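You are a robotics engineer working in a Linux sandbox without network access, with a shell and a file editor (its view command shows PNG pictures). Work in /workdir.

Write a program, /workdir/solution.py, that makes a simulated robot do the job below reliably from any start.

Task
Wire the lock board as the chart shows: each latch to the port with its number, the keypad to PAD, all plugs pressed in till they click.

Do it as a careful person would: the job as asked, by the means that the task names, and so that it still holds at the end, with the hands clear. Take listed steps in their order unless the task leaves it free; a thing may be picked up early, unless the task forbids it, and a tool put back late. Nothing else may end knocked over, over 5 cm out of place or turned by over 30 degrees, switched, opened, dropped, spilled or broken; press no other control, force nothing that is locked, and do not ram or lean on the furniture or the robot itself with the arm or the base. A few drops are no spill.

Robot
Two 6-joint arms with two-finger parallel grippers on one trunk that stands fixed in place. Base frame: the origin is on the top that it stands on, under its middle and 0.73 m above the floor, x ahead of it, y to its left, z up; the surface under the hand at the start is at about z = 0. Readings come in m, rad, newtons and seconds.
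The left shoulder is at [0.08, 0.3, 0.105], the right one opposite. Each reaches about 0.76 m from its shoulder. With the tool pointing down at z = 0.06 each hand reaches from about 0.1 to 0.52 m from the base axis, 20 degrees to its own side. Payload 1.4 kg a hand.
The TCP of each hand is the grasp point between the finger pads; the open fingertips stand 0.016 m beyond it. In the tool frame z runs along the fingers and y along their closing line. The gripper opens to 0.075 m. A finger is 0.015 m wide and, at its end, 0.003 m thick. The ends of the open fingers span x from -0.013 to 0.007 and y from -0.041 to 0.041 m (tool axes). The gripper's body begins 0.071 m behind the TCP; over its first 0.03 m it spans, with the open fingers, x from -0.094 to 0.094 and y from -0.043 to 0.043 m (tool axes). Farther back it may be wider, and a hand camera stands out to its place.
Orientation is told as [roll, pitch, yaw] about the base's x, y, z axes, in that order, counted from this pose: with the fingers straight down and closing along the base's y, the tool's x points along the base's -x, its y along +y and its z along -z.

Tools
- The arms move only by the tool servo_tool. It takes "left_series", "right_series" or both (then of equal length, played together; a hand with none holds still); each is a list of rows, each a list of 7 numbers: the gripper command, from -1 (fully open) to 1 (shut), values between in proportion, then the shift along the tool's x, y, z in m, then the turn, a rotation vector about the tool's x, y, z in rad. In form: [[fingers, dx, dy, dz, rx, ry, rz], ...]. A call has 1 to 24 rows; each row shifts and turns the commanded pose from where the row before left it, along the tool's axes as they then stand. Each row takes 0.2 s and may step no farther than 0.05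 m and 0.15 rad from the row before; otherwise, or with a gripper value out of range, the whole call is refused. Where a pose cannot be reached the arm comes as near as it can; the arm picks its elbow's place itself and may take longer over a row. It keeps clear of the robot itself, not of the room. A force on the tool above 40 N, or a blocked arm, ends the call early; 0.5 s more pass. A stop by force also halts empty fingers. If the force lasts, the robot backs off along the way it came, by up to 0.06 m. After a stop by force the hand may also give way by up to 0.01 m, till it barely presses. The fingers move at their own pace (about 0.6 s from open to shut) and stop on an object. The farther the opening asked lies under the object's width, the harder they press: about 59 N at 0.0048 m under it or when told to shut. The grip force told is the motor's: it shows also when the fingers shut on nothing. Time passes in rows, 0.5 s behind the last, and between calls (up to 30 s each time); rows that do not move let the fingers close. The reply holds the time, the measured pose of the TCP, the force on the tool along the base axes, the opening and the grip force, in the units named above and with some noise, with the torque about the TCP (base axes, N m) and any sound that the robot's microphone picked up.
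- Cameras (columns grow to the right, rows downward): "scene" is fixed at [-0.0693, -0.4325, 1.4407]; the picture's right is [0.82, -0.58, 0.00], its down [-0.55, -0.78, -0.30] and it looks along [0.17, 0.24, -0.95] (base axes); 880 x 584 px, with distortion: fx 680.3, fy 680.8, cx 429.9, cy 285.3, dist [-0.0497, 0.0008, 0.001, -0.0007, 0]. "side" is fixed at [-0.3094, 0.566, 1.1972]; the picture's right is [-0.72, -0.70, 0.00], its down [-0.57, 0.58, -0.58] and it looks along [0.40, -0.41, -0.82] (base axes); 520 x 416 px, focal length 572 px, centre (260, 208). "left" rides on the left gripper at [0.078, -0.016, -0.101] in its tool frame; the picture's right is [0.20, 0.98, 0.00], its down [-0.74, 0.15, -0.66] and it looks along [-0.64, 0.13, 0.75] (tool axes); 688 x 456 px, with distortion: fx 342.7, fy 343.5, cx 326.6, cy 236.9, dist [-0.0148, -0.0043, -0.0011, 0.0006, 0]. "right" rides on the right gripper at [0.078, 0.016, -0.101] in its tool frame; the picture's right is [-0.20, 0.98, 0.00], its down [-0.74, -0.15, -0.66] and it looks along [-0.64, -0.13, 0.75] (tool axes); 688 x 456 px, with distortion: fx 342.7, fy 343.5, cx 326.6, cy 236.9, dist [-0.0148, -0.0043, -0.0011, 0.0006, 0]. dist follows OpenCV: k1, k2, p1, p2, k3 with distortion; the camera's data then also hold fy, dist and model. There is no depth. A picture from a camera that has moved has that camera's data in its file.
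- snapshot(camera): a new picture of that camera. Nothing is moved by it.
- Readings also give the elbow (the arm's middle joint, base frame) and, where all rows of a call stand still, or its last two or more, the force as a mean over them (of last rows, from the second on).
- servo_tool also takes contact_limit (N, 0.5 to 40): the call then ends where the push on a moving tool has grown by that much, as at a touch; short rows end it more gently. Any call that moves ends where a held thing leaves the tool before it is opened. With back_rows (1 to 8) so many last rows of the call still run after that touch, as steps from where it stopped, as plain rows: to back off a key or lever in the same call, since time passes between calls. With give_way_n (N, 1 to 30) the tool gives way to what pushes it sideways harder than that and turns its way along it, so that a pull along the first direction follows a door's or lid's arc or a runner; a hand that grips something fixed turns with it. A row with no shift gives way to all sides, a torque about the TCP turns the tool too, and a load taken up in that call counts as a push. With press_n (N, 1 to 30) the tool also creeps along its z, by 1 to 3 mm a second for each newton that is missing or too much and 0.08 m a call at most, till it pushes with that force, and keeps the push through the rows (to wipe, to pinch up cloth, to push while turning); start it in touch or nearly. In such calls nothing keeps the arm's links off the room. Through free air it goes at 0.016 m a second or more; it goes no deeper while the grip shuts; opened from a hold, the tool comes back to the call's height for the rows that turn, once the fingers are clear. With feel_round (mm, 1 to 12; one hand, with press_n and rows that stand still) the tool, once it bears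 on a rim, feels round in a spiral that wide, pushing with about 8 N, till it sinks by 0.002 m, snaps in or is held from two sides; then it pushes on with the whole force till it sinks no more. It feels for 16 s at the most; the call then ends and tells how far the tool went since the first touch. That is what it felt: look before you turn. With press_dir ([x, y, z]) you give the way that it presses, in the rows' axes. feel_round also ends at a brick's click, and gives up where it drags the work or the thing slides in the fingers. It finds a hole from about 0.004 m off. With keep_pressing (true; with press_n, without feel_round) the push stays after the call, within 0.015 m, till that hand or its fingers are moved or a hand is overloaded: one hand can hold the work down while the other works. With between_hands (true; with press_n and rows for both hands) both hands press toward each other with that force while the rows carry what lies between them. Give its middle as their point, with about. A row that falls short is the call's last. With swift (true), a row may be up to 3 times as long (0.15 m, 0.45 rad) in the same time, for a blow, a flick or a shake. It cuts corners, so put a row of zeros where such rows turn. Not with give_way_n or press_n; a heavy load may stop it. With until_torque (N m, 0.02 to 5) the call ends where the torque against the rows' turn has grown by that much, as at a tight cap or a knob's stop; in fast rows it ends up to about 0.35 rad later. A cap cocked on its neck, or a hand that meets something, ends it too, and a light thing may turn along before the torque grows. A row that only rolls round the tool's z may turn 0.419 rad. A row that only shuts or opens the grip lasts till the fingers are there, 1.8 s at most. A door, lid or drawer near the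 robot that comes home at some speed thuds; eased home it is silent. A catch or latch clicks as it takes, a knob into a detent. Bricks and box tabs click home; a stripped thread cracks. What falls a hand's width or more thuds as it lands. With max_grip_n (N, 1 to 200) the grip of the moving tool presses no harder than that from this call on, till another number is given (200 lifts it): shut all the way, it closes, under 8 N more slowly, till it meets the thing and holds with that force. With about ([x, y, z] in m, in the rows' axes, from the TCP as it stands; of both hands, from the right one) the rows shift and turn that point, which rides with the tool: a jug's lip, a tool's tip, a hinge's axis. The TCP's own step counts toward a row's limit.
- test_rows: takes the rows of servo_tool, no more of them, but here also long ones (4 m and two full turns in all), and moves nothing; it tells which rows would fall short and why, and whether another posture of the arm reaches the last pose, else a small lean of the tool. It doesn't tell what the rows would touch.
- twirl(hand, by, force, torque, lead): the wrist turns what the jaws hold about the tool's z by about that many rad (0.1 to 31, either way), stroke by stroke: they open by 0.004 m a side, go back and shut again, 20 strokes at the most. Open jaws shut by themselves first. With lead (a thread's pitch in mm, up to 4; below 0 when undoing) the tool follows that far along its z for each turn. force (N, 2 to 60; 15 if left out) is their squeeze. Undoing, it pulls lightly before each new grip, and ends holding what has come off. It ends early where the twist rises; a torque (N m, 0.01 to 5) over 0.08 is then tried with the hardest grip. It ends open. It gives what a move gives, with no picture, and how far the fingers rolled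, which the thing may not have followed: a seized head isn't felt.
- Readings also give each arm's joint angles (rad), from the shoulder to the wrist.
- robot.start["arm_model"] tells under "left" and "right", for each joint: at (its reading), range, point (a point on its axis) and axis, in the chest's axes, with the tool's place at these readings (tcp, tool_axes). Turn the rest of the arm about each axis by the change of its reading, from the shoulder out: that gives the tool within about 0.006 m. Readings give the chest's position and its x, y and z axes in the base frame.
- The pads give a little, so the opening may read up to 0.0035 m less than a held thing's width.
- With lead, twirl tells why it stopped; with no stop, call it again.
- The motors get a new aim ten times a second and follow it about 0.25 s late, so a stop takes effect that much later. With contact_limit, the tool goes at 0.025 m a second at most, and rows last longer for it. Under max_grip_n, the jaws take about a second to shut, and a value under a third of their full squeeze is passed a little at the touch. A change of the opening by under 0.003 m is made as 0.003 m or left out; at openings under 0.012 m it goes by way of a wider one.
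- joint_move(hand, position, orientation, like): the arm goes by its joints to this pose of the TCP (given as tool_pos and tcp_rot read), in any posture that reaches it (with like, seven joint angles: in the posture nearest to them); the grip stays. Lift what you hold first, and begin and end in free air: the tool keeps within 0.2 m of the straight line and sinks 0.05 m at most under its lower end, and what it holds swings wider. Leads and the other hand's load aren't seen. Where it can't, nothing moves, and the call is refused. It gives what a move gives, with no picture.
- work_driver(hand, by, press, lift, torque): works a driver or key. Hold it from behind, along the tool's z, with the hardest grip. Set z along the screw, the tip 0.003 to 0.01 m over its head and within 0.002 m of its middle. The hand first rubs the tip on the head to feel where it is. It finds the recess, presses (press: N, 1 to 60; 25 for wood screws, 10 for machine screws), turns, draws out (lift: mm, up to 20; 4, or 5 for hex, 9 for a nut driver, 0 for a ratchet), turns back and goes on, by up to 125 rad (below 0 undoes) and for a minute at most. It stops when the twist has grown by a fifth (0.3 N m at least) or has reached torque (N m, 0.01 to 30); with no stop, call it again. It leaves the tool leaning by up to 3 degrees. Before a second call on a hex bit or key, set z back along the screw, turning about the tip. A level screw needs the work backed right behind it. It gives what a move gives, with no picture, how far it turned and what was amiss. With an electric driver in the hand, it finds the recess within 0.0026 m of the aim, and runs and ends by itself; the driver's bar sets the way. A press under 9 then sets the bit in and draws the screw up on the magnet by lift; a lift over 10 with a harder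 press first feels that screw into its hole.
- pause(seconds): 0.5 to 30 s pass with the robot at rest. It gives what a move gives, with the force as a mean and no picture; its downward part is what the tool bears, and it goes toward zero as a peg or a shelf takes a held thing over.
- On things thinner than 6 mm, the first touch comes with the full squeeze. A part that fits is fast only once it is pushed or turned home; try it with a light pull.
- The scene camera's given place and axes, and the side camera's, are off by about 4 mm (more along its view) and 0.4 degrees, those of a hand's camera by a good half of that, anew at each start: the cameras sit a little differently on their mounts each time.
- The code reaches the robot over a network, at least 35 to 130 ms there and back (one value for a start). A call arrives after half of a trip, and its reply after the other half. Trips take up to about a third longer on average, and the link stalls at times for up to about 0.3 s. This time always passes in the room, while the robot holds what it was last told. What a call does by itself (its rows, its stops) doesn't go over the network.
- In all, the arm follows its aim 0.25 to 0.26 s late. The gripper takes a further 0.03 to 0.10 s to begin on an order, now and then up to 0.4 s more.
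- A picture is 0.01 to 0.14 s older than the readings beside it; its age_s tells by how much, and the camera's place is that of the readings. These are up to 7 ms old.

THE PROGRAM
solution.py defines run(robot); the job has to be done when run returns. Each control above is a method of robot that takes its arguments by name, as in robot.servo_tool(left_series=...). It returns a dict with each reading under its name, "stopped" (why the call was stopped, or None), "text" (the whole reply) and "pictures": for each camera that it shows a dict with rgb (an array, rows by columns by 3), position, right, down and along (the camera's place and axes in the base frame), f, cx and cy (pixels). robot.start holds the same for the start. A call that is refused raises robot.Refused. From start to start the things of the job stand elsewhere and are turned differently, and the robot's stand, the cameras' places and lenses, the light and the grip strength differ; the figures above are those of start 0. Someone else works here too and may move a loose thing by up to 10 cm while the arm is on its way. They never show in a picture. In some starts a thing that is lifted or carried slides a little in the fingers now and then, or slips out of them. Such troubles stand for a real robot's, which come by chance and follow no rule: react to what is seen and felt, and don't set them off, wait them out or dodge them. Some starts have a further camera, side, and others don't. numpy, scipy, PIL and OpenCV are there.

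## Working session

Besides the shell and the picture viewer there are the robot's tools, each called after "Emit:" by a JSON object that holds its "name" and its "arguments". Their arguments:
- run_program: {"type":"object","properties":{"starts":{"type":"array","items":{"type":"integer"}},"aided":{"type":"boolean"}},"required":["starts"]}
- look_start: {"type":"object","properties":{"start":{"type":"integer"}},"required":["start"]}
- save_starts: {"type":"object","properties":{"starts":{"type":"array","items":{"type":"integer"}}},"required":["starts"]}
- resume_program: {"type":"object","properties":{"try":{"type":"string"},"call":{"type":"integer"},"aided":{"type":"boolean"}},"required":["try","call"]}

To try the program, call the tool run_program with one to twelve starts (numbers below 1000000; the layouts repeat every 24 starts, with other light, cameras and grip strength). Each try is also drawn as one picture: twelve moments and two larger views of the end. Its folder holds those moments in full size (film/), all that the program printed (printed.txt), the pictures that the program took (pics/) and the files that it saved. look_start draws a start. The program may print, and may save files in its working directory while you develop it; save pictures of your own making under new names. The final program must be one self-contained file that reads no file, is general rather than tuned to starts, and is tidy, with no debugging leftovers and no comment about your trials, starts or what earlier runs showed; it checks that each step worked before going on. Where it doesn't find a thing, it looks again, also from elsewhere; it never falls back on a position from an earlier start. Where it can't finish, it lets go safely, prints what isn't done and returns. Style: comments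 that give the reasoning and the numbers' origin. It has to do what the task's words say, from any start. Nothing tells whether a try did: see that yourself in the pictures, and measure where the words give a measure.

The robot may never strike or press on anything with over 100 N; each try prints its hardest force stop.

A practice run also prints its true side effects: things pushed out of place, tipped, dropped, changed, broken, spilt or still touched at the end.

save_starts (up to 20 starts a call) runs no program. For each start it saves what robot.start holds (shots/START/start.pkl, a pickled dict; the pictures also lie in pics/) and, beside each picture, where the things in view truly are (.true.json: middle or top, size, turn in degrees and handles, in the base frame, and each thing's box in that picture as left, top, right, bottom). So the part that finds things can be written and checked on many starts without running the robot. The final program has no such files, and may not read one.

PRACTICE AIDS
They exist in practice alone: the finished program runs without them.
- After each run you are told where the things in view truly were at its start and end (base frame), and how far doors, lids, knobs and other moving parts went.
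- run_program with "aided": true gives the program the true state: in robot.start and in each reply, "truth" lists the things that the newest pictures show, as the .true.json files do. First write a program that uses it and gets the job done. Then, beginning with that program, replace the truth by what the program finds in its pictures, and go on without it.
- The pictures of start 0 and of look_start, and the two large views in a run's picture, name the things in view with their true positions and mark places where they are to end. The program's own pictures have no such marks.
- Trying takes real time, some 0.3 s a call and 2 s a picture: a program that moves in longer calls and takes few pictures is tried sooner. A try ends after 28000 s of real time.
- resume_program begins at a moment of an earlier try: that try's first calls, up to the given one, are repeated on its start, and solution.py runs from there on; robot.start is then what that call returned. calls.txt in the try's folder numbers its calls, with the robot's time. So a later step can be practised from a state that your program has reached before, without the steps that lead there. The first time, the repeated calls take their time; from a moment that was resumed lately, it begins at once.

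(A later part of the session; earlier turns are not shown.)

```bash
cd /workdir; cat src/10_base.py src/30_plug.py src/33_cord.py src/90_run.py
```

```text
import contextlib
import copy
import itertools

import cv2
import numpy as np
from scipy.ndimage import map_coordinates
from scipy.spatial.distance import cdist
from scipy.spatial.transform import Rotation

# ---------------------------------------------------------------------------
# Rotations and the arms' kinematics
# ---------------------------------------------------------------------------

UP = np.array([0.0, 0.0, 1.0])
TOOL_DOWN = np.diag([-1.0, 1.0, -1.0])    # tool axes at roll = pitch = yaw = 0
SIDE = {"left": 1, "right": -1}

# Joint ranges and link sizes are those of robot.start["arm_model"]; the third joint is a dummy.
# The elbow is straight at 0.24 rad, where the arm loses its hold on the tool, so it stays bent.
Q_LOW = np.array([-2.583, -1.536, -1.0, 0.4, -1.536, 0.035, -2.059])
Q_HIGH = np.array([3.019, 2.059, 1.0, 3.054, 1.536, 3.107, 2.059])
UPPER_ARM = 0.264
FOREARM = np.array([0.245, 0.0, 0.06])
WRIST_DROP = 0.074                        # from the wrist's pitch axis to its yaw axis
WRIST_TO_TCP = np.array([0.044, 0.0, 0.1663])


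def rot_x(a):
    c, s = np.cos(a), np.sin(a)
    return np.array([[1, 0, 0], [0, c, -s], [0, s, c]])


def rot_y(a):
    c, s = np.cos(a), np.sin(a)
    return np.array([[c, 0, s], [0, 1, 0], [-s, 0, c]])


def rot_z(a):
    c, s = np.cos(a), np.sin(a)
    return np.array([[c, -s, 0], [s, c, 0], [0, 0, 1]])


def rot(vector):
    return cv2.Rodrigues(np.array(vector, float))[0]


def rot_vector(R):
    return Rotation.from_matrix(R).as_rotvec()


def norm(v):
    return float(np.linalg.norm(v))


def first(option):
    return option[0]


def heading(angle):
    return np.array([np.cos(angle), np.sin(angle), 0.0])


def tool_axes(facing, tilt=0.0):
    """Fingers down, the camera's side of the hand toward the heading `facing`.

    A positive tilt swings the fingertips toward that heading and so raises the camera.
    """
    return rot_z(facing + np.pi) @ rot_y(tilt) @ TOOL_DOWN


def facing_of(R):
    return np.arctan2(R[0, 1], -R[1, 1])


def arm_base(hand):
    return np.array([0.06, 0.3 * SIDE[hand], 0.105])


def forward(hand, q):
    """TCP, tool axes and the joints' centres (shoulder, elbow, wrist pitch, wrist yaw)."""
    s = SIDE[hand]
    turn = rot_z(-s * q[0])
    fore = q[1] + q[3] - np.pi / 2
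    wrist = turn @ rot_y(fore + q[4] - np.pi / 2)
    shoulder = arm_base(hand) + 0.02 * turn[:, 0]
    elbow = shoulder + turn @ rot_y(q[1])[:, 2] * UPPER_ARM
    pitch = elbow + turn @ rot_y(fore) @ FOREARM
    yaw = pitch - WRIST_DROP * wrist[:, 2]
    R = wrist @ rot_x(s * (q[5] - np.pi / 2)) @ rot_z(s * q[6]) @ TOOL_DOWN
    return yaw + R @ WRIST_TO_TCP, R, (shoulder, elbow, pitch, yaw)


def inverse(hand, p, R):
    """Joint angles (elbow up) for a pose, whatever their ranges; None if the arm is too short."""
    s = SIDE[hand]
    w = p - R @ WRIST_TO_TCP - arm_base(hand)
    azimuth = np.arctan2(w[1], w[0])
    M = rot_z(-azimuth) @ R @ TOOL_DOWN
    pitch = np.arctan2(M[0, 2], M[2, 2])
    u = np.hypot(w[0], w[1]) + WRIST_DROP * np.sin(pitch) - 0.02
    v = w[2] + WRIST_DROP * np.cos(pitch)
    a, b, d = UPPER_ARM, norm(FOREARM), np.hypot(u, v)
    if not 0.05 < d < a + b - 0.001:
        return None
    q1 = np.arctan2(u, v) - np.arccos((a * a + d * d - b * b) / (2 * a * d))
    q3 = np.pi - np.arccos((a * a + b * b - d * d) / (2 * a * b)) + np.arctan2(FOREARM[2], FOREARM[0])
    return np.array([-s * azimuth, q1, 0.0, q3, pitch + np.pi - q1 - q3,
                     np.pi / 2 - s * np.arcsin(M[1, 2]), s * np.arctan2(M[1, 0], M[1, 1])])


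def outreach(q):
    """How far the wrist is ahead of the arm's upright axis; on it, the arm can't follow the tool."""
    fore = q[1] + q[3] - np.pi / 2
    return 0.02 + UPPER_ARM * np.sin(q[1]) + rot_y(fore)[0] @ FOREARM + WRIST_DROP * np.cos(fore + q[4])


def joint_margin(q):
    return -1.0 if q is None else min(*(q - Q_LOW), *(Q_HIGH - q), 10 * (outreach(q) - 0.06))


def slope(function, x, step):
    """Jacobian by central differences; `step` is one number or one for each unknown."""
    step = np.broadcast_to(step, len(x))
    return np.array([(function(x + d) - function(x - d)) / (2 * h) for d, h in zip(np.diag(step), step)]).T


def robust_fit(misfit, x0, spread, scale, start=None, rounds=6):
    """Gauss-Newton fit of x, a priori x0 +- spread, in which misfits beyond `scale` fade out."""
    x = np.array(x0 if start is None else start, float)
    spread = np.asarray(spread, float)
    for _ in range(rounds):
        e, J = misfit(x), slope(misfit, x, spread * 0.02) * spread
        w = 1 / (scale ** 2 + e ** 2)
        x += spread * np.linalg.solve(J.T @ (J * w[:, None]) + np.eye(len(x)), -J.T @ (w * e) - (x - x0) / spread)
    return x


# ---------------------------------------------------------------------------
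# Plugs in pictures
# ---------------------------------------------------------------------------
# A pose is a pair (axes, place). A plug's own axes: z toward its nose, y across its wider side,
# origin in the middle of its body.

CORNERS = np.array([[a, b, c] for a in (-1, 1) for b in (-1, 1) for c in (-1, 1)], float)


def ring(radius, z):
    a = np.arange(12) * np.pi / 6
    return np.c_[radius * np.cos(a), radius * np.sin(a), np.full(12, z)]


class PlugShape:
    """Body, strain relief, the cord's first bit and the nose as convex parts; sizes in mm."""

    def __init__(self, half, rounding, sleeve, nose):
        self.half, rounding, sleeve, nose = (np.array(v) / 1000 for v in (half, rounding, sleeve, nose))
        end = self.half[2]
        self.tip = end + nose[2]
        bulges = [b / norm(b) for b in (CORNERS[1:] + 1)]
        self.body = np.vstack([CORNERS * (self.half - rounding * (1 - b)) for b in bulges])
        self.sleeve = np.vstack([ring(sleeve[0], -end), ring(sleeve[1], -end - sleeve[3])])
        self.cord = np.vstack([ring(sleeve[2], -end - sleeve[3]), ring(sleeve[2], -end - sleeve[3] - 0.005)])
        self.nose = CORNERS * [nose[0], nose[1], nose[2] / 2] + [0, 0, end + nose[2] / 2]


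SHAPE = {"red": PlugShape((7.0, 7.5, 13.0), 1.7, (4.3, 2.5, 1.75, 9.4), (2.4, 2.4, 9)),
         "blue": PlugShape((7.0, 7.5, 13.0), 1.7, (4.3, 2.5, 1.75, 9.4), (4, 6, 12))}
# Blur and glare let a plug's colour end this many pixels inside its outline, give or take.
SHRINK = 0.35, 0.2


def lying(x, y, yaw, z):
    """Pose of a plug that lies flat with its nose toward the heading `yaw`."""
    nose = heading(yaw)
    return np.array([UP, np.cross(nose, UP), nose]).T, np.array([x, y, z])


def placed(points, pose):
    return points @ pose[0].T + pose[1]


def outline_of(view, points, pose):
    return hull(view.project(placed(points, pose)))


def outline_points(view, shape, pose):
    """The plug's own points that draw its coloured outline, one a pixel, and their normals."""
    parts = shape.body, shape.sleeve, shape.cord
    pixels = [view.project(placed(part, pose)) for part in parts]
    order = [cv2.convexHull(p.astype(np.float32), returnPoints=False)[:, 0] for p in pixels]
    nose = outline_of(view, shape.nose, pose)
    points, normals = [], []
    for k, part in enumerate(parts):
        corners = pixels[k][order[k]]
        edge = np.roll(corners, -1, 0) - corners
        length = np.linalg.norm(edge, axis=1) + 1e-9
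        s = np.arange(0, min(length.sum(), 400))
        i = np.searchsorted(np.cumsum(length), s)
        share = ((s - np.cumsum(length)[i]) / length[i] + 1)[:, None]
        at, normal = corners[i] + share * edge[i], np.c_[edge[i, 1], -edge[i, 0]] / length[i, None]
        keep = np.min([outside(pixels[j][order[j]], at + 1.5 * normal) for j in range(3) if j != k], 0) > 0.4
        keep &= np.min([outside(pixels[j][order[j]], at) for j in range(3) if j != k], 0) > 0.4
        # Near the nose its face may or may not show, and the cord goes on beyond its first bit.
        point = part[order[k]][i] * (1 - share) + part[np.roll(order[k], -1)][i] * share
        keep &= point[:, 2] > shape.cord[:, 2].min() + 1e-4
        if pose[0][:, 2] @ (view.t - pose[1]) > shape.half[2]:
            keep &= outside(nose, at) > 1.5
        points.append(point[keep])
        normals.append(normal[keep])
    return np.vstack(points), np.vstack(normals)


def colour_edges(view, kind, pixels, normals, reach):
    """How far along the normals the colour ends, within `reach`, and where it clearly does."""
    steps = np.arange(-reach - 2.5, reach + 2.6, 0.5)
    at = (pixels[:, None] + normals[:, None] * steps[:, None]).astype(np.float32)
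    rgb = cv2.remap(view.balanced(), at, None, cv2.INTER_LINEAR, borderMode=cv2.BORDER_REPLICATE)
    smooth = (rgb[:, :-2] + rgb[:, 1:-1] + rgb[:, 2:]) / 3
    inner, outer = smooth[:, :-8], smooth[:, 8:]
    share = colour_share(inner, kind)
    ends = (colour_share(outer, kind) < 0.2) & ((share > 0.3) | (share > 0.08) & (outer.sum(2) > 2 * inner.sum(2)))
    level = np.log(rgb + 8)
    steep = np.linalg.norm(level[:, 3:-7] - level[:, 7:-3], axis=2) * ends
    n, i = np.arange(len(pixels)), steep.argmax(1)
    inner, outer = inner[n, i], outer[n, i]
    # The area under the blurred step tells where a sharp one would stand; blur mixes light,
    # which is the grey level to the power 2.2.
    contrast = inner ** 2.2 - outer ** 2.2
    across = rgb[n[:, None], i[:, None] + np.arange(1, 10)] ** 2.2 - outer[:, None] ** 2.2
    area = np.clip((across * contrast[:, None]).sum(2) / ((contrast ** 2).sum(1)[:, None] + 1), -0.2, 1.2).sum(1)
    offset = steps[i + 1] - 0.25 + 0.5 * area
    return offset, (steep[n, i] > 0.12) & (np.linalg.norm(inner - outer, axis=1) > 10) & (np.abs(offset) < reach + 0.5)


def plug_edges(view, kind, pose, reach):
    """Outline points, the pixels where they are seen and their normals; and how many were sought."""
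    points, normals = outline_points(view, SHAPE[kind], pose)
    pixels = view.project(placed(points, pose))
    free = view.free_at(pixels) & view.free_at(pixels - 2 * normals)
    if not free.any():
        return points[:0], pixels[:0], normals[:0], 0
    points, pixels, normals = points[free], pixels[free], normals[free]
    offset, found = colour_edges(view, kind, pixels, normals, reach)
    return points[found], (pixels + normals * offset[:, None])[found], normals[found], len(points)


def fit_plug(view, kind, pose_of, x0, spread, start=None, also=lambda pose: []):
    """Fit pose_of(x) to the plug's outline; `also` adds misfits in units of their noise.

    Also gives the share of the outline that agrees.
    """
    x = np.r_[x0 if start is None else start, SHRINK[0]]
    for reach in (4, 2.5, 1.5):
        points, pixels, normals, sought = plug_edges(view, kind, pose_of(x[:-1]), reach)
        if len(points) < 12:
            return x[:-1], 0.0

        def off_edges(x):
            return ((view.project(placed(points, pose_of(x[:-1]))) - pixels) * normals).sum(1) - x[-1]

        # Neighbouring points err alike, so it takes nine of them to make one measurement.
        scale = 0.3 * reach
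        x = robust_fit(lambda x: np.r_[off_edges(x), np.repeat(also(pose_of(x[:-1])), 9) * scale],
                       np.r_[x0, SHRINK[0]], np.r_[spread, SHRINK[1]] / 3, scale, x, 3)
    return x[:-1], np.exp(-0.5 * (off_edges(x) / 0.7) ** 2).sum() / sought


def cover(view, kind, axes, places):
    """For many poses at once: coloured less uncoloured area under the plug, in square pixels."""
    half, mask = SHAPE[kind].half, view.colour(kind)
    to_camera = np.einsum("nij,ni->nj", axes, view.t - places)
    far = np.linalg.norm(to_camera, axis=1, keepdims=True)
    to_camera /= far
    grid = np.array([[1, a, b] for a in (-0.75, -0.25, 0.25, 0.75) for b in (-0.75, -0.25, 0.25, 0.75)])
    points, areas = [], []
    for k in range(3):                          # the three faces that are turned to the camera
        points.append(np.roll(grid, k, 1) * half * np.where(np.arange(3) == k, np.sign(to_camera), 1)[:, None])
        areas.append(np.abs(to_camera[:, k:k + 1]) * np.full(16, half.prod() / half[k] / 4))
    # Strain relief and cord count double, the nose against the colour: they tell the ends apart.
    z = np.array([-16, -19, -22, -26, -30, 17, 20]) / 1000
    area = 2 * np.array([22, 19, 16, 13, 13, -8, -8]) * 1e-6
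    end_on = np.abs(to_camera[:, 2:])
    side_on = np.sqrt(1 - end_on ** 2)
    points.append(np.broadcast_to(z[:, None] * UP, (len(axes), len(z), 3)))
    areas.append(area * side_on * ((np.abs(z) - half[2]) * side_on > half[0] * end_on))
    world = np.concatenate(points, 1) @ axes.transpose(0, 2, 1) + places[:, None]
    return (view.sample(mask, world) * np.hstack(areas)).sum(1) * (view.f / far[:, 0]) ** 2


class Held:
    """A plug between the pads: its place in the tool frame, and its nose's angle from the fingers'
    direction toward the camera's side. `across` tells that the pads span its wider side."""

    def __init__(self, kind, across, place, angle):
        self.kind, self.across, self.place, self.angle = kind, across, np.array(place, float), angle
        self.pose = rot_y(angle) @ rot_z(0 if across else np.pi / 2), self.place
        self.tip = placed(SHAPE[kind].tip * UP, self.pose)

    def at(self, place, angle):
        return Held(self.kind, self.across, place, angle)


def fit_held(view, guess, shift, turn):
    """The plug within that shift and turn of the guess, and the fit's quality; the view is in tool axes."""
    def pose_of(x):
        return guess.at(x[:3], x[3]).pose

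    x0, steps = np.r_[guess.place * [1, 0, 1], guess.angle], np.linspace(-1, 1, 11)
    grid = x0 + np.array([[a * shift, 0, b * shift, c * turn] for c in steps for a in steps for b in steps])
    axes = Rotation.from_euler("y", grid[:, 3]).as_matrix()
    score = cover(view, guess.kind, axes, grid[:, :3]).reshape(len(steps), -1)
    starts = grid.reshape(len(steps), -1, 4)
    x, quality = max((fit_plug(view, guess.kind, pose_of, x0, [shift, 0.0006, shift, turn], start[k])
                      for start, k in zip(starts, score.argmax(1))), key=lambda fit: fit[1])
    return guess.at(x[:3], x[3]), quality


def attitudes():
    """Axes for every way a plug may stand, nose down first; its body is all but square."""
    return np.array([rot_z(2 * np.pi * k / n) @ rot_y(np.pi - np.radians(tilt)) @ rot_z(np.radians(roll))
                     for tilt, n in ((0, 1), (18, 6), (36, 12), (54, 16), (72, 20), (90, 24), (112, 16))
                     for k in range(n) for roll in (0, 30, 60)])


ATTITUDES = attitudes()
FLAT = np.array([lying(0, 0, yaw, 0)[0] for yaw in np.arange(32) * np.pi / 16])


class Plug:
    """A plug as seen: its pose and the share of its outline that agreed."""

    def __init__(self, kind, pose, quality):
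        self.kind, self.axes, self.place, self.quality = kind, pose[0], pose[1], quality
        self.pose, self.nose = pose, pose[0][:, 2]
        self.flat = abs(self.nose[2]) < 0.15


def lowest(kind, pose):
    return placed(np.vstack([SHAPE[kind].body, SHAPE[kind].nose]), pose)[:, 2].min()


def refine_plug(view, kind, pose, flat=False):
    """The plug near a guessed pose. One that lies flat can only turn about the vertical."""
    ray = pose[1] - view.t
    far = norm(ray)
    frame = np.linalg.svd(ray[None])[2].T

    def pose_of(x):
        return rot(x[3:]) @ pose[0], pose[1] + frame @ x[:3]

    # Most plugs rest on the bench, or on the plate 3 mm above it.
    lean = 0.03 if flat else 0.7
    x, quality = fit_plug(view, kind, pose_of, np.zeros(6), [0.1 * far, 0.02, 0.02, lean, lean, 0.7],
                          also=lambda pose: [(lowest(kind, pose) - 0.001) / 0.003])
    # A plug that is largely hidden fits too easily.
    shown = view.shows(placed(np.vstack([SHAPE[kind].body, SHAPE[kind].sleeve]), pose_of(x))).mean()
    return Plug(kind, pose_of(x), quality * min(1.0, shown / 0.85))


def either_side(view, plug):
    """The plug as it is or rolled by a quarter, whichever fits better; its sides differ by 1 mm only."""
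    fits = [refine_plug(view, plug.kind, (plug.axes @ rot_z(roll), plug.place), plug.flat) for roll in (0, np.pi / 2)]
    return max(fits, key=lambda fit: fit.quality + 0.02 * (fit is fits[0]))


def stands(view, plug):
    """Whether an upright plug's colour fills its place, and it is not raised by the 6 mm of its click."""
    def pose_of(x):
        return plug.axes @ rot_z(x[0]), plug.place + x[1] * UP

    x, quality = fit_plug(view, plug.kind, pose_of, np.zeros(2), [0.3, 0.012])
    core = placed(np.array([CORNERS * SHAPE[plug.kind].half * [a, a, b] for a in (0.1, 0.5) for b in (0.2, 0.6)]), plug.pose)
    return view.sample(view.colour(plug.kind), core).mean() > 0.55 and not (quality > 0.45 and x[1] > 0.0035)


def are_mates(a, b):
    """Whether two plugs lie as those of an untouched lead do: level, parallel, 48 mm side by side."""
    between = b.place - a.place
    return (a.flat and b.flat and a.nose @ b.nose > 0.97 and abs(norm(between) - 0.048) < 0.006
            and abs(between @ a.nose) < 0.007)


def plug_at(view, kind, place):
    """The plug that best explains the coloured patch round the line of sight to `place`."""
    shifts = np.array([[a, b] for a in (-1, 0, 1) for b in (-1, 0, 1)]) @ view.R[:, :2].T * 0.003
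    best = None
    for axes in (FLAT, ATTITUDES):
        score = cover(view, kind, np.repeat(axes, 9, 0), place + np.tile(shifts, (len(axes), 1))).reshape(-1, 9)
        left = score.max(1)
        for _ in range(1 if axes is FLAT else 4):
            k = left.argmax()
            plug = refine_plug(view, kind, (axes[k], place + shifts[score[k].argmax()]), axes is FLAT)
            # Lying flat is by far the likeliest, so another attitude must fit clearly better.
            if best is None or plug.quality > best.quality + 0.05 * best.flat:
                best = plug
            left[axes[:, :, 2] @ axes[k, :, 2] > 0.93] = -np.inf
        if best.quality > 0.82:
            break
    return either_side(view, best)


def plugs_in(view, kind, wanted=lambda place: True, level=0.012):
    """The plugs in a picture, sought where the colour is as thick as one at about that level."""
    depth = cv2.distanceTransform((view.colour(kind) > 0.2).astype(np.uint8), cv2.DIST_L2, 5)
    rows, cols = np.nonzero((depth >= cv2.dilate(depth, np.ones((7, 7)))) & (depth > 2.5))
    tried, found = [], []
    for k in np.argsort(-depth[rows, cols]):
        ray = view.rays([cols[k], rows[k]])[0]
        far = (level - view.t[2]) / min(ray[2], -1e-6)
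        place = view.t + far * ray
        # A body is 5 to 10 mm from its middle to its outline, a cord 2 mm.
        if (ray[2] > -0.3 or not 0.0045 < depth[rows[k], cols[k]] * far / view.f < 0.015 or not wanted(place)
                or any(norm(place - other) < 0.012 for other in tried)):
            continue
        tried.append(place)
        plug = plug_at(view, kind, place)
        if plug.quality > 0.4:
            found.append(plug)
    found.sort(key=lambda plug: -plug.quality)
    return [plug for k, plug in enumerate(found) if all(norm(plug.place - o.place) > 0.012 for o in found[:k])]
# ---------------------------------------------------------------------------
# Cords in pictures
# ---------------------------------------------------------------------------

CORD_STEP = 0.006
CORD_STEPS = range(46, 54)          # a cord measures 0.3 m from sleeve to sleeve
CORD_ARCH = 0.18                    # so it arches no higher than this


def cord_end(plug):
    return plug.place + SHAPE[plug.kind].sleeve[:, 2].min() * plug.nose


def cord_misfit(view, kind, plate):
    """What speaks against a cord at given points: 0 on its colour, 3 well off it, 0.6 if they are hidden."""
    # Over the green board a thin cord is washed out, but still a ridge of its hue.
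    level = np.log(view.balanced() + 7)
    hue = level[..., 0 if kind == "red" else 2] - level[..., 1]
    ridge = (hue > 0.08) & (cv2.morphologyEx(hue, cv2.MORPH_TOPHAT, np.ones((9, 9))) > 0.35)
    off = cv2.distanceTransform(np.uint8(~ridge & (view.colour(kind) < -0.5)), cv2.DIST_L2, 5)
    high = np.minimum(cv2.GaussianBlur(off, (0, 0), 0.8) ** 2 / 4, 3) - 0.6
    high *= cv2.erode(view.free, np.ones((5, 5)))
    low = high.copy()
    for x, y, a, b in (BOARD_BOX, KEYPAD_BOX, *LATCH_BOX.values()):
        top = view.project(plate.point(x + a * CORNERS[:, 0], y + b * CORNERS[:, 1]))
        cv2.fillConvexPoly(low, np.round(hull(top)).astype(np.int32), 0.0)
    return lambda points: 0.6 + np.where(points[..., 2] < TOP, view.sample(low, points), view.sample(high, points))


def trace_cord(views, plate, plug, ends):
    """Follow the cord from `plug` through space by a beam search over its bends.

    Gives the likeliest of the plugs `ends` (or None), the cord's points and its misfit a step.
    """
    bends = np.vstack([np.zeros((1, 2))] + [ring(size, 0)[::skip, :2] for size, skip in ((0.13, 2), (0.3, 1), (0.5, 2))])
    paths, ways, costs = cord_end(plug)[None, None], -plug.nose[None], np.zeros(1)
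    misfits, best = [cord_misfit(view, plug.kind, plate) for view in views], (np.inf, None, None)
    doubts = [0.6 * any(are_mates(end, other) for other in ends) for end in ends]
    for step in range(1, CORD_STEPS.stop):
        across = np.cross(ways, np.eye(3)[np.abs(ways).argmin(1)])
        across /= np.linalg.norm(across, axis=1, keepdims=True)
        ways = ways[:, None] + bends @ np.stack([across, np.cross(ways, across)], 1)
        ways /= np.linalg.norm(ways, axis=2, keepdims=True)
        points = paths[:, -1:] + CORD_STEP * ways
        astray = points[..., 2] - np.clip(points[..., 2], -0.002, CORD_ARCH)
        costs = costs[:, None] + (bends ** 2).sum(1) / 0.1 + (astray / 0.003) ** 2
        costs += sum(misfit(points) for misfit in misfits) * 2 / len(views)
        # Of paths that end alike only the best is kept, so that the beam stays broad.
        order = np.argsort(costs, axis=None)[:12000]
        cells = np.round(np.dstack([points / 0.003, ways / 0.4]).reshape(-1, 6)[order]) @ 997.0 ** np.arange(-1, 5)
        i, j = np.unravel_index(order[np.sort(np.unique(cells, return_index=True)[1])[:1500]], costs.shape)
        paths, ways, costs = np.hstack([paths[i], points[i, j, None]]), ways[i, j], costs[i, j]
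        for end, doubt in zip(ends, doubts) if step in CORD_STEPS else ():
            total = costs + ((paths[:, -1] - cord_end(end)) ** 2).sum(1) / 0.004 ** 2 + 10 * (1 - ways @ end.nose)
            best = min(best, (total.min() / step + doubt, end, paths[total.argmin()]), key=first)
    if best[0] > costs[0] / step + 0.8:
        best = costs[0] / step, None, paths[0, :np.mean(CORD_STEPS, dtype=int)]
    return best[1], best[2], best[0]
def run(robot):
    job = Job(robot)
    try:
        job.prepare()
    except Setback as why:
        print("Nothing is wired:", why)
        return
    job.work()
    missing = [socket for socket in SOCKETS if socket not in job.room.seated]
    print("Not done: no plug is home in " + ", ".join(missing) if missing else "All plugs have clicked home.")
```

```bash
cd /workdir; cat src/40_arm.py src/50_room.py
```

```text
# ---------------------------------------------------------------------------
# An arm that learns where it truly is
# ---------------------------------------------------------------------------

# How far each joint trails its command while it moves (rad), and how stiff it is (N m / rad);
# both fitted to the joints' readings against their commands.
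FRICTION = np.array([0.0045, 0.012, 0.0, 0.007, 0.010, 0.008, 0.008])
STIFFNESS = np.array([80, 80, np.inf, 80, 20, 20, 20])
# The unknowns between readings and truth, with their spread: six joint offsets, the give of
# shoulder and elbow with reach, the plate's place, and a small rest (shift, turn) that holds
# only near the pose where it was seen.
ERROR_SPREAD = np.array([0.03, 0.02, 0.02, 0.04, 0.04, 0.05, 0.03, 0.03, 0.012, 0.012, 0.001,
                         0.001, 0.001, 0.001, 0.005, 0.005, 0.005])
LOCAL = slice(11, 17)
FULL_OPENING = 0.075


class Setback(Exception):
    """A step did not work out; the job goes on from what is then seen."""


class Arm:
    def __init__(self, robot, hand):
        self.robot, self.hand = robot, hand
        self.mount = camera_mount(hand)
        self.error, self.cov = np.zeros(len(ERROR_SPREAD)), np.diag(ERROR_SPREAD ** 2)
        self.grip = -1.0
        self.heard = ""
        self.q = None
        self.read(robot.start)
        self.command = self.q                   # the joint angles last commanded
        picture = robot.start["pictures"][hand]
        place = measure_mount(View(picture), self.mount, self.opening)
        if place is not None:
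            self.mount = self.mount[0], place
        self.open_view = self.masked(picture)   # what the open fingers leave free of the picture

    # -- where the hand is

    def read(self, reply):
        h = self.hand
        R = Rotation.from_euler("xyz", reply[h + "_tcp_rot"]).as_matrix() @ TOOL_DOWN
        # The pose is read more finely than the joints.
        q = inverse(h, np.array(reply[h + "_tool_pos"]), R)
        coarse = np.array(reply[h + "_joint angles"])
        q = q if q is not None and np.abs(q - coarse).max() < 0.02 else coarse
        if self.q is not None:
            kept = np.ones(len(self.error))
            kept[LOCAL] = np.exp(-norm(q - self.q) / 0.6)
            self.error *= kept
            self.cov = self.cov * np.outer(kept, kept) + np.diag((1 - kept ** 2) * ERROR_SPREAD ** 2)
        self.q = q
        self.opening, self.squeeze = reply[h + "_grip_width"], reply[h + "_grasp_force"]
        self.heard += str(reply.get("heard", ""))
        self.reply = reply
        return reply

    def true_pose(self, q, error=None):
        error = self.error if error is None else error
        _, _, (shoulder, elbow, _, wrist) = forward(self.hand, q)
        offset = np.array([*error[:2], 0.0, *error[2:6]])
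        offset[1] += error[6] * (np.hypot(*(wrist - shoulder)[:2]) - 0.3)
        offset[3] += error[7] * (np.hypot(*(wrist - elbow)[:2]) - 0.25)
        p, R, _ = forward(self.hand, q + offset)
        return p + error[8:11] + error[11:14], rot(error[14:17]) @ R

    @property
    def pose(self):
        return self.true_pose(self.q)

    def at(self, point):
        """Where a point that rides with the tool is."""
        p, R = self.pose
        return p + R @ point

    def joints_for(self, p, R, rounds=3):
        """The readings at which the tool truly has this pose; None if the arm is too short."""
        aim_p, aim_R = p, R
        for _ in range(rounds):
            q = inverse(self.hand, aim_p, aim_R)
            if q is None:
                return None
            got_p, got_R = self.true_pose(q)
            aim_p, aim_R = aim_p + p - got_p, R @ got_R.T @ aim_R
        return inverse(self.hand, aim_p, aim_R)

    def camera_pose(self, error=None):
        p, R = self.true_pose(self.q, error)
        return R @ self.mount[0], p + R @ self.mount[1]

    def filtered(self, misfit, noise, loose):
        """The error and its covariance after a measurement; misfits beyond `loose` fade out."""
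        x, prior = self.error.copy(), np.linalg.inv(self.cov)
        for scale in (8 * loose, 4 * loose, 2 * loose, loose, loose):
            e, J = misfit(x), slope(misfit, x, 1e-4)
            w = 1 / (noise ** 2 * (1 + (e / scale) ** 2) ** 2)
            information = prior + J.T @ (J * w[:, None])
            x -= np.linalg.solve(information, J.T @ (w * e) + prior @ (x - self.error))
        return x, np.linalg.inv(information)

    def picture(self):
        return self.masked(self.robot.snapshot(camera=self.hand)["pictures"][self.hand])

    def masked(self, picture):
        view = View(picture).seen_from(self.camera_pose())
        for polygon in finger_outlines(view, self.mount, self.opening):
            cv2.fillConvexPoly(view.free, np.round(polygon).astype(np.int32), 0.0)
        view.free[355:] = 0                     # the gripper's rails fill the picture's foot
        return view

    def sight_plate(self, view, plate):
        """Correct the arm's error by the plate's landmarks; gives how many of them agree."""
        def centre(error):
            p, R = self.true_pose(self.q, error)
            return p + R[:, 2] * max(p[2], 0.0)

        if view.shows([plate.point(x, y) for x, y, _, _ in MARKS]).sum() < 3:
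            return 0
        J = slope(centre, self.error, 1e-4)
        doubt = 1000 * np.sqrt(np.trace(J @ self.cov @ J.T))
        error, cov, agree = self.error, self.cov, 0
        if doubt > 8:
            seen, _ = search_plate([view], plate.origin, (0.07, 0.07), plate.yaw + np.radians(np.arange(-10, 11, 2)))
            points, pixels = seen.marks_in(view, 9.0)
            points = plate.point(*seen.local(points).T)
        else:
            points, pixels = plate.marks_in(view, 3 * doubt + 3)
        for final in (False, True):
            if len(points) < 3:
                agree = 0
                break

            def misfit(x):
                return (view.project(points, self.camera_pose(x)) - pixels).ravel()

            error, cov = self.filtered(misfit, 0.3, 1.5)
            agree = int((np.linalg.norm(misfit(error).reshape(-1, 2), axis=1) < 1.2).sum())
            if not final:
                view.R, view.t = self.camera_pose(error)
                points, pixels = plate.marks_in(view, 2.4)
        if agree >= (3 if doubt <= 8 else 7):
            self.error, self.cov = error, cov
        else:
            agree = 0
        view.R, view.t = self.camera_pose()
        return agree

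    # -- moving

    def send(self, joints, **options):
        """Command these joint angles in turn, in rows within the servo's limits."""
        rows = []
        last_p, last_R, _ = forward(self.hand, self.command)
        for q in np.clip(joints, Q_LOW + 0.002, Q_HIGH - 0.002):
            p, R, _ = forward(self.hand, q)
            turn = rot_vector(last_R.T @ R)
            n = int(max(norm(p - last_p) / 0.049, norm(turn) / 0.148)) + 1
            rows += [[float(v) for v in (self.grip, *(last_R @ rot(turn * k / n)).T @ (p - last_p) / n, *turn / n)]
                     for k in range(n)]
            last_p, last_R, self.command = p, R, q
        for i in range(0, len(rows), 24):
            try:
                reply = self.read(self.robot.servo_tool(**{self.hand + "_series": rows[i:i + 24]}, **options))
                stopped, short = reply["stopped"], "out of reach" in reply["text"]
            except self.robot.Refused as why:
                stopped, short = why, False
            if stopped or short:
                missed = norm(self.command - self.q) > 0.1 or i + 24 < len(rows)
                self.rebase()
                if stopped or missed:
                    raise Setback(f"the {self.hand} arm was stopped: {stopped or 'out of reach'}")

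    def rebase(self):
        """Make the commanded pose known again, by a joint move to where the arm is."""
        self.command = np.clip(self.q, Q_LOW + 0.01, Q_HIGH - 0.01)
        p, R, _ = forward(self.hand, self.command)
        angles = Rotation.from_matrix(R @ TOOL_DOWN).as_euler("xyz")
        self.read(self.robot.joint_move(hand=self.hand, position=p.tolist(), orientation=angles.tolist(),
                                        like=self.command.tolist()))

    def open_to(self, width):
        """The fingers' opening from the next move on; 0 shuts them."""
        self.grip = 1 - 2 * width / FULL_OPENING

    def wait(self, rows=1, **options):
        self.send([self.command] * rows, **options)

    def check_reach(self, joints):
        if min(map(joint_margin, joints)) < -0.05:
            raise Setback(f"the {self.hand} arm does not reach")

    def through(self, joints, **options):
        """Follow joint waypoints, each joint led by its friction so that it arrives."""
        self.check_reach(joints)
        commands, last, lead = [], self.q, np.clip(self.command - self.q, -2.5 * FRICTION, 2.5 * FRICTION)
        for q in joints:
            way, moving = np.sign(q - last), np.abs(q - last) > 0.0012
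            # A joint that already pulls the right way keeps the lead that it has shown to need.
            lead = np.where(moving, way * np.where(way * lead > 0.7 * FRICTION, way * lead, FRICTION), lead)
            last = np.where(moving, q, last)
            commands.append(q + lead)
        self.send(commands, **options)

    def move(self, *poses, step=0.03, **options):
        """Go in straight lines through `poses`, by `step` in a row at most."""
        joints, (last_p, last_R) = [], self.pose
        for p, R in poses:
            turn = rot_vector(R @ last_R.T)
            n = int(max(norm(p - last_p) / step, norm(turn) / 0.125)) + 1
            joints += [self.joints_for(last_p + (p - last_p) * k / n, rot(turn * k / n) @ last_R)
                       for k in range(1, n + 1)]
            last_p, last_R = p, R
        self.through(joints, **options)

    def settle(self, pose, point, tolerance, tries):
        """Nudge the joints until the tool's `point` is within the tolerance of its aim."""
        for _ in range(tries):
            if norm((pose[0] + pose[1] @ point - self.at(point)) * [1, 1, 0.6]) < tolerance:
                break
            self.move(pose)

    def spring(self, q, point, force):
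        """How far beyond `q` the soft joints have to be commanded for `point` to push with `force`."""
        def place(q):
            p, R, _ = forward(self.hand, q)
            return p + R @ point

        return force @ slope(place, q, 1e-4) / STIFFNESS

    def bear(self, poses, point, force, rows=2):
        """Go through poses at which `point` pushes with `force`."""
        joints = [self.joints_for(*pose) for pose in poses]
        self.check_reach(joints)
        lead = self.spring(joints[-1], point, force) + FRICTION * np.tanh((joints[-1] - self.q) / 0.002)
        self.ramp([q + lead for q in joints], [rows] * len(joints))

    def ramp(self, stops, rows):
        self.send([q for a, b, n in zip([self.command, *stops], stops, rows) for q in np.linspace(a, b, n + 1)[1:]])

    def land(self, q, descent, point):
        """Lift `point` and stand it down with 3.5 N about where the joint angles `q` put it.

        `descent` is the joints' way for the last 14 mm down. Every joint comes from the same side
        each time, from beyond its play of 0.01 rad, so the point misses by the same each time.
        """
        way = np.where(descent < 0, -1, 1) * (FRICTION > 0)
        lead, run_up = way * FRICTION, way * np.maximum(np.abs(descent), 0.015)
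        over = q - 0.3 * descent + lead
        self.ramp([self.q - 0.7 * descent - lead, q - run_up - lead, over, over, q + 0.2 * descent + lead,
                   q + 0.2 * descent + lead + self.spring(q, point, -3.5 * UP)], [2, 2, 3, 1, 2, 1])
# ---------------------------------------------------------------------------
# What the hand has to keep clear of
# ---------------------------------------------------------------------------

def finger_balls():
    """One finger as balls (x, y, z, radius), with its pad in the plane y = 0."""
    balls = []
    for z in np.array([12.7, 6, -1, -8, -16, -27, -40, -55]) / 1000:
        x0, x1, y0, y1 = (np.interp(-z, -FINGER[:, 0], FINGER[:, k]) for k in range(1, 5))
        r = (y1 - y0) / 2
        balls += [[x, y0 + r, z, r] for x in np.linspace(x0 + r, x1 - r, int((x1 - x0) / 0.011) + 2)]
    return np.array(balls)


FINGER_BALLS = finger_balls()
# The gripper's body, its motor and the camera, in tool axes, from the robot's data and pictures.
BODY_BALLS = np.array([[x, y, -0.086, 0.016] for x in (-0.08, -0.055, -0.03, -0.003) for y in (-0.029, 0, 0.029)]
                      + [[-0.044, 0, -0.13, 0.04], [0.085, 0.012, -0.108, 0.026], [0.085, -0.012, -0.108, 0.026]])
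# The camera pole and the arms' feet and columns, as wide as test_rows keeps the hand off them.
TRUNK_BALLS = np.array([[0, 0, 0.01, 0.065]] + [[0, 0, z, 0.03] for z in np.arange(0.06, 0.5, 0.04)]
                       + [[0.06, s * y, z, r] for s in (1, -1) for y, z, r in (
                           (0.3, 0.105, 0.066), (0.3, 0.05, 0.058), (0.23, 0, 0.058), (0.3, 0, 0.058), (0.37, 0, 0.058))])
HANG = np.array([-0.04, 0.0, -0.04])      # where a held lead's cord turns downward from the leaning hand
CHART_LEAN, CHART_FOOT, CHART_WIDTH = np.radians(30), 128.0, 410.0
# Boxes on the plate and beside it, with the level of their tops (mm over the bench). The keypad
# counts as 5 mm higher, for its keys; the last one is the neighbour's station.
BOXES = np.array([(0, 0, 2000, 2000, 0), (*PLATE_BOX, 3), (*BOARD_BOX, 18), (*KEYPAD_BOX, 23)]
                 + [(*box, 18) for box in LATCH_BOX.values()]
                 + [(x, 207 * np.sign(y), 9, 5, 18) for x, y in LATCH.values()] + [(0, 1470, 2000, 1000, 110)], float)


def arm_balls(arm, q, opening):
    """Hand and links as balls in the base frame. The farther from the fingertips, the less well
    their place is known, so they grow by 6 % of that distance."""
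    finger = FINGER_BALLS + [0, opening / 2, 0, 0]
    hand = np.vstack([finger, finger * [1, -1, 1, 1], BODY_BALLS])
    hand[:, 3] += 0.06 * np.maximum(0.0127 - hand[:, 2], 0)
    p, R = arm.true_pose(q)
    hand[:, :3] = hand[:, :3] @ R.T + p
    shoulder, elbow, pitch, yaw = forward(arm.hand, q)[2]
    links = np.vstack([np.linspace(shoulder, elbow, 5)[3:], np.linspace(elbow, pitch, 5)[1:], yaw])
    return np.vstack([hand, np.c_[links, np.full(len(links), 0.055)]])


def thinned(hand, joints):
    """Of closely spaced waypoints, those that make one servo row each."""
    poses = [forward(hand, q)[:2] for q in joints]
    kept, (last_p, last_R) = [], poses[0]
    for q, pose, (p, R) in zip(joints[1:], poses[1:], poses[2:]):
        if norm(p - last_p) > 0.043 or norm(rot_vector(last_R.T @ R)) > 0.14:
            kept.append(q)
            last_p, last_R = pose
    return kept + [joints[-1]]


def plug_balls(plug):
    return np.array([[*(plug.place + z * plug.nose), r]
                     for z, r in ((0.016, 0.003), (0.006, 0.008), (-0.006, 0.008), (-0.019, 0.004))])


def find_chart(view, plate):
    """The chart's span along the plate's y (mm), from its two green columns; else all it could take."""
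    z, y = np.mgrid[30:200:5.0, -450:451:5.0]
    rgb = view.sample(view.balanced(), plate.point(CHART_FOOT + 15 + z * np.tan(CHART_LEAN), y, z - 1000 * TOP))
    green = np.mean((rgb[..., 1] - rgb[..., 0]) / (rgb[..., 1] + 10) > 0.25, 0)
    middles = np.arange(-150, 151, 5)
    score = [min(green[np.abs(y[0] - middle - side) < 45].mean() for side in (-135, 135)) for middle in middles]
    middle, doubt = (middles[np.argmax(score)], 20) if max(score) > 0.25 else (0, 110)
    return middle - CHART_WIDTH / 2 - doubt, middle + CHART_WIDTH / 2 + doubt


class Room:
    def __init__(self, plate, arms):
        self.plate, self.arms = plate, arms
        self.chart = -315.0, 315.0
        self.seated = {}                        # the plugs that have clicked, by socket
        self.loose = []                         # the other plugs, as last seen
        self.failed = []                        # tool poses at which the step in hand went wrong

    def on_bench(self, place):
        """Whether a place belongs to this work: within the arms' reach, off chart and neighbour."""
        x, y, _ = self.plate.local(place)
        return (min(norm(place - arm_base(hand)) for hand in SIDE) < 0.66 and place[0] > 0 and y < 470
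                and not (x > CHART_FOOT + 25 and self.chart[0] + 20 < y < self.chart[1] - 20))

    def obstacles(self, arm, target=None):
        """Balls for the trunk, the other arm and all plugs but `target`."""
        other = self.arms["left" if arm.hand == "right" else "right"]
        balls = [TRUNK_BALLS, arm_balls(other, other.q, other.opening)[2 * len(FINGER_BALLS) - 10:] + [0, 0, 0, 0.02]]
        for plug in [*self.seated.values(), *self.loose]:
            if target is None or norm(plug.place - target.place) > 0.013:
                balls.append(plug_balls(plug))
        return np.vstack(balls)

    def gap(self, arm, q, opening, obstacles):
        """The least distance between the arm at these joint angles and the room."""
        balls = arm_balls(arm, q, opening)
        x, y, z = self.plate.local(balls[:, :3]).T[:, :, None] + np.array([0, 0, 1000 * TOP])[:, None, None]
        beyond = np.array([np.abs(x - BOXES[:, 0]) - BOXES[:, 2], np.abs(y - BOXES[:, 1]) - BOXES[:, 3], z - BOXES[:, 4]])
        boxes = np.linalg.norm(np.maximum(beyond, 0), axis=0) + np.minimum(beyond.max(0), 0)
        before = (CHART_FOOT - x) * np.cos(CHART_LEAN) + z * np.sin(CHART_LEAN)
        chart = np.max([before, self.chart[0] - y, y - self.chart[1]], 0)
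        others = cdist(balls[:, :3], obstacles[:, :3]) - obstacles[:, 3]
        return (np.hstack([boxes / 1000, chart / 1000, others]).min(1) - balls[:, 3]).min()

    def strain(self, arm, poses, opening, obstacles):
        """A cost that grows near the joints' ends, the room and poses that failed; inf if it can't be."""
        joints = [arm.joints_for(*pose, rounds=1) for pose in poses]
        margin = min(map(joint_margin, joints))
        if margin < 0.03:
            return np.inf
        gap = min(self.gap(arm, q, opening, obstacles) for q in joints)
        alike = sum(np.exp(-(norm(p - poses[0][0]) / 0.05) ** 2 - 2 * (3 - np.trace(R.T @ poses[0][1])))
                    for p, R in self.failed)
        return np.inf if gap < -0.001 else 0.15 / margin + np.exp(-gap / 0.004) + 3 * alike

    def route(self, arm, goal, height):
        """Joint waypoints to `goal` and the least gap along them.

        They lie on a line in joint space, but the shoulder leans back as far as it takes to
        pass at `height` and clear of things.
        """
        obstacles = self.obstacles(arm)
        ends = [arm.true_pose(q)[0] for q in (arm.q, goal)]
        length = norm(ends[1] - ends[0]) + 0.04 * np.abs(goal - arm.q)[4:].max()
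        n = int(max(length / 0.012, norm(goal - arm.q) / 0.05)) + 1
        joints, least = [], np.inf
        for share in np.arange(1, n) / n:
            line = arm.q + (goal - arm.q) * share
            level = min(height, ends[0][2] + 1.5 * length * share, ends[1][2] + 1.5 * length * (1 - share))
            leaning = [q for q in line - np.outer(np.arange(0, 0.8, 0.025), np.eye(7)[1]) if outreach(q) > 0.08]
            q = next((q for q in leaning if (arm.true_pose(q)[0][2] >= level or q is leaning[-1])
                      and self.gap(arm, q, arm.opening, obstacles) > 0.008), line)
            if q is line:
                least = min(least, self.gap(arm, line, arm.opening, obstacles))
            joints.append(q)
        return thinned(arm.hand, [arm.q, *joints, goal]), least

    @staticmethod
    def raised(arm, height):
        """Joint angles with the TCP straight over its place; the hand leans outward as far as that takes."""
        p, R = arm.pose
        axis = np.cross(p - arm_base(arm.hand), UP)
        options = [arm.joints_for(np.r_[p[:2], max(p[2], height)], rot(lean * axis / norm(axis)) @ R)
                   for lean in np.arange(0, 0.9, 0.1)]
        return next((q for q in options if joint_margin(q) > 0), arm.q)

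    def rest(self, arm):
        """Joint angles with the arm drawn in, high, and turned 80 degrees away from the plate."""
        x, y, _ = self.plate.origin - arm_base(arm.hand)
        away = np.arctan2(y, x) + SIDE[arm.hand] * np.radians(80)
        return inverse(arm.hand, arm_base(arm.hand) + 0.24 * heading(away) + 0.11 * UP,
                       tool_axes(away + np.pi, np.radians(-35)))

    def viewpoint(self, arm, points, earlier=()):
        """Cost, pose and line of sight for a look at the points, unlike the `earlier` lines of sight."""
        # The line of sight through the middle of the picture's upper half, clear of the fingers.
        sight = np.array([-0.39, 0.08 * SIDE[arm.hand], 0.917])
        target = (np.min(points, 0) + np.max(points, 0)) / 2
        obstacles, best = self.obstacles(arm), (np.inf, None, None)
        for facing, tilt, far in itertools.product(range(0, 360, 30), range(-30, 46, 15), (0.25, 0.3, 0.35)):
            R = tool_axes(np.radians(facing), np.radians(tilt))
            ray = R @ sight
            camera = target - far * ray
            p = camera - R @ arm.mount[1]
            q = inverse(arm.hand, p, R)
            if joint_margin(q) > 0:
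                # Best from near by and from above, but with the fingers over the arching cords.
                hidden = 1 - arm.open_view.seen_from((R @ arm.mount[0], camera)).shows(points).mean()
                cost = (8 * far + 4 * (1 + ray[2]) + 6 * hidden + 30 * max(0.16 - p[2], 0) + 0.6 * norm(q - arm.q)
                        + sum(4 * np.exp(-norm(ray - other) / 0.3) for other in earlier))
                if cost < best[0]:
                    cost += self.strain(arm, [(p, R)], FULL_OPENING, obstacles)
                    best = min(best, (cost, (p, R), ray), key=first)
        return best

    def open_ground(self):
        """Places on bench, plate and board, and how far each is from edges, chart, plugs and wired cords."""
        x, y = (a.reshape(-1, 1) for a in np.mgrid[-260:90:20, -330:331:20])
        beyond = np.array([np.abs(x - BOXES[2:, 0]) - BOXES[2:, 2], np.abs(y - BOXES[2:, 1]) - BOXES[2:, 3]])
        edges = np.linalg.norm(np.maximum(beyond, 0), axis=0) + np.minimum(beyond.max(0), 0)
        on_board = edges[:, 0] < 0
        edges[:, 0] = np.abs(edges[:, 0])
        # The hand needs 30 mm more room before the chart than a finger does.
        chart = np.max([CHART_FOOT - x, self.chart[0] - y, y - self.chart[1]], 0) - 30
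        places = self.plate.point(x[:, 0], y[:, 0], np.where(on_board, 0, -16))
        taken = [plug.place for plug in [*self.seated.values(), *self.loose]] + [
            place for _, a, b in WIRING if a in self.seated and b in self.seated
            for place in np.linspace(self.seated[a].place, self.seated[b].place, 6)]
        return places, np.hstack([edges / 1000, chart / 1000, cdist(places, np.reshape(taken, (-1, 3))) - 0.01]).min(1)

    def hanging(self, arm, place, levels):
        """Joint angles that hang a held lead over `place` from each of the levels; None if there are none.

        The hand has to lean outward to get so high. It rolls so that the cord leaves it sideways.
        """
        x, y, _ = place - arm_base(arm.hand)
        obstacles, options = self.obstacles(arm), []
        for lean, roll in itertools.product(np.radians(range(45, 91, 5)), (1.7, -1.7)):
            R = tool_axes(np.arctan2(y, x) + np.pi, -lean) @ rot_z(roll)
            poses = [(np.r_[(place - R @ HANG)[:2], level], R) for level in levels]
            cost = self.strain(arm, poses, 0.015, obstacles)
            if cost < np.inf:
                joints = [arm.joints_for(*pose) for pose in poses]
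                options.append((cost + 2 * lean + 0.3 * norm(joints[0] - arm.q), joints))
        return min(options, key=first)[1] if options else None
```

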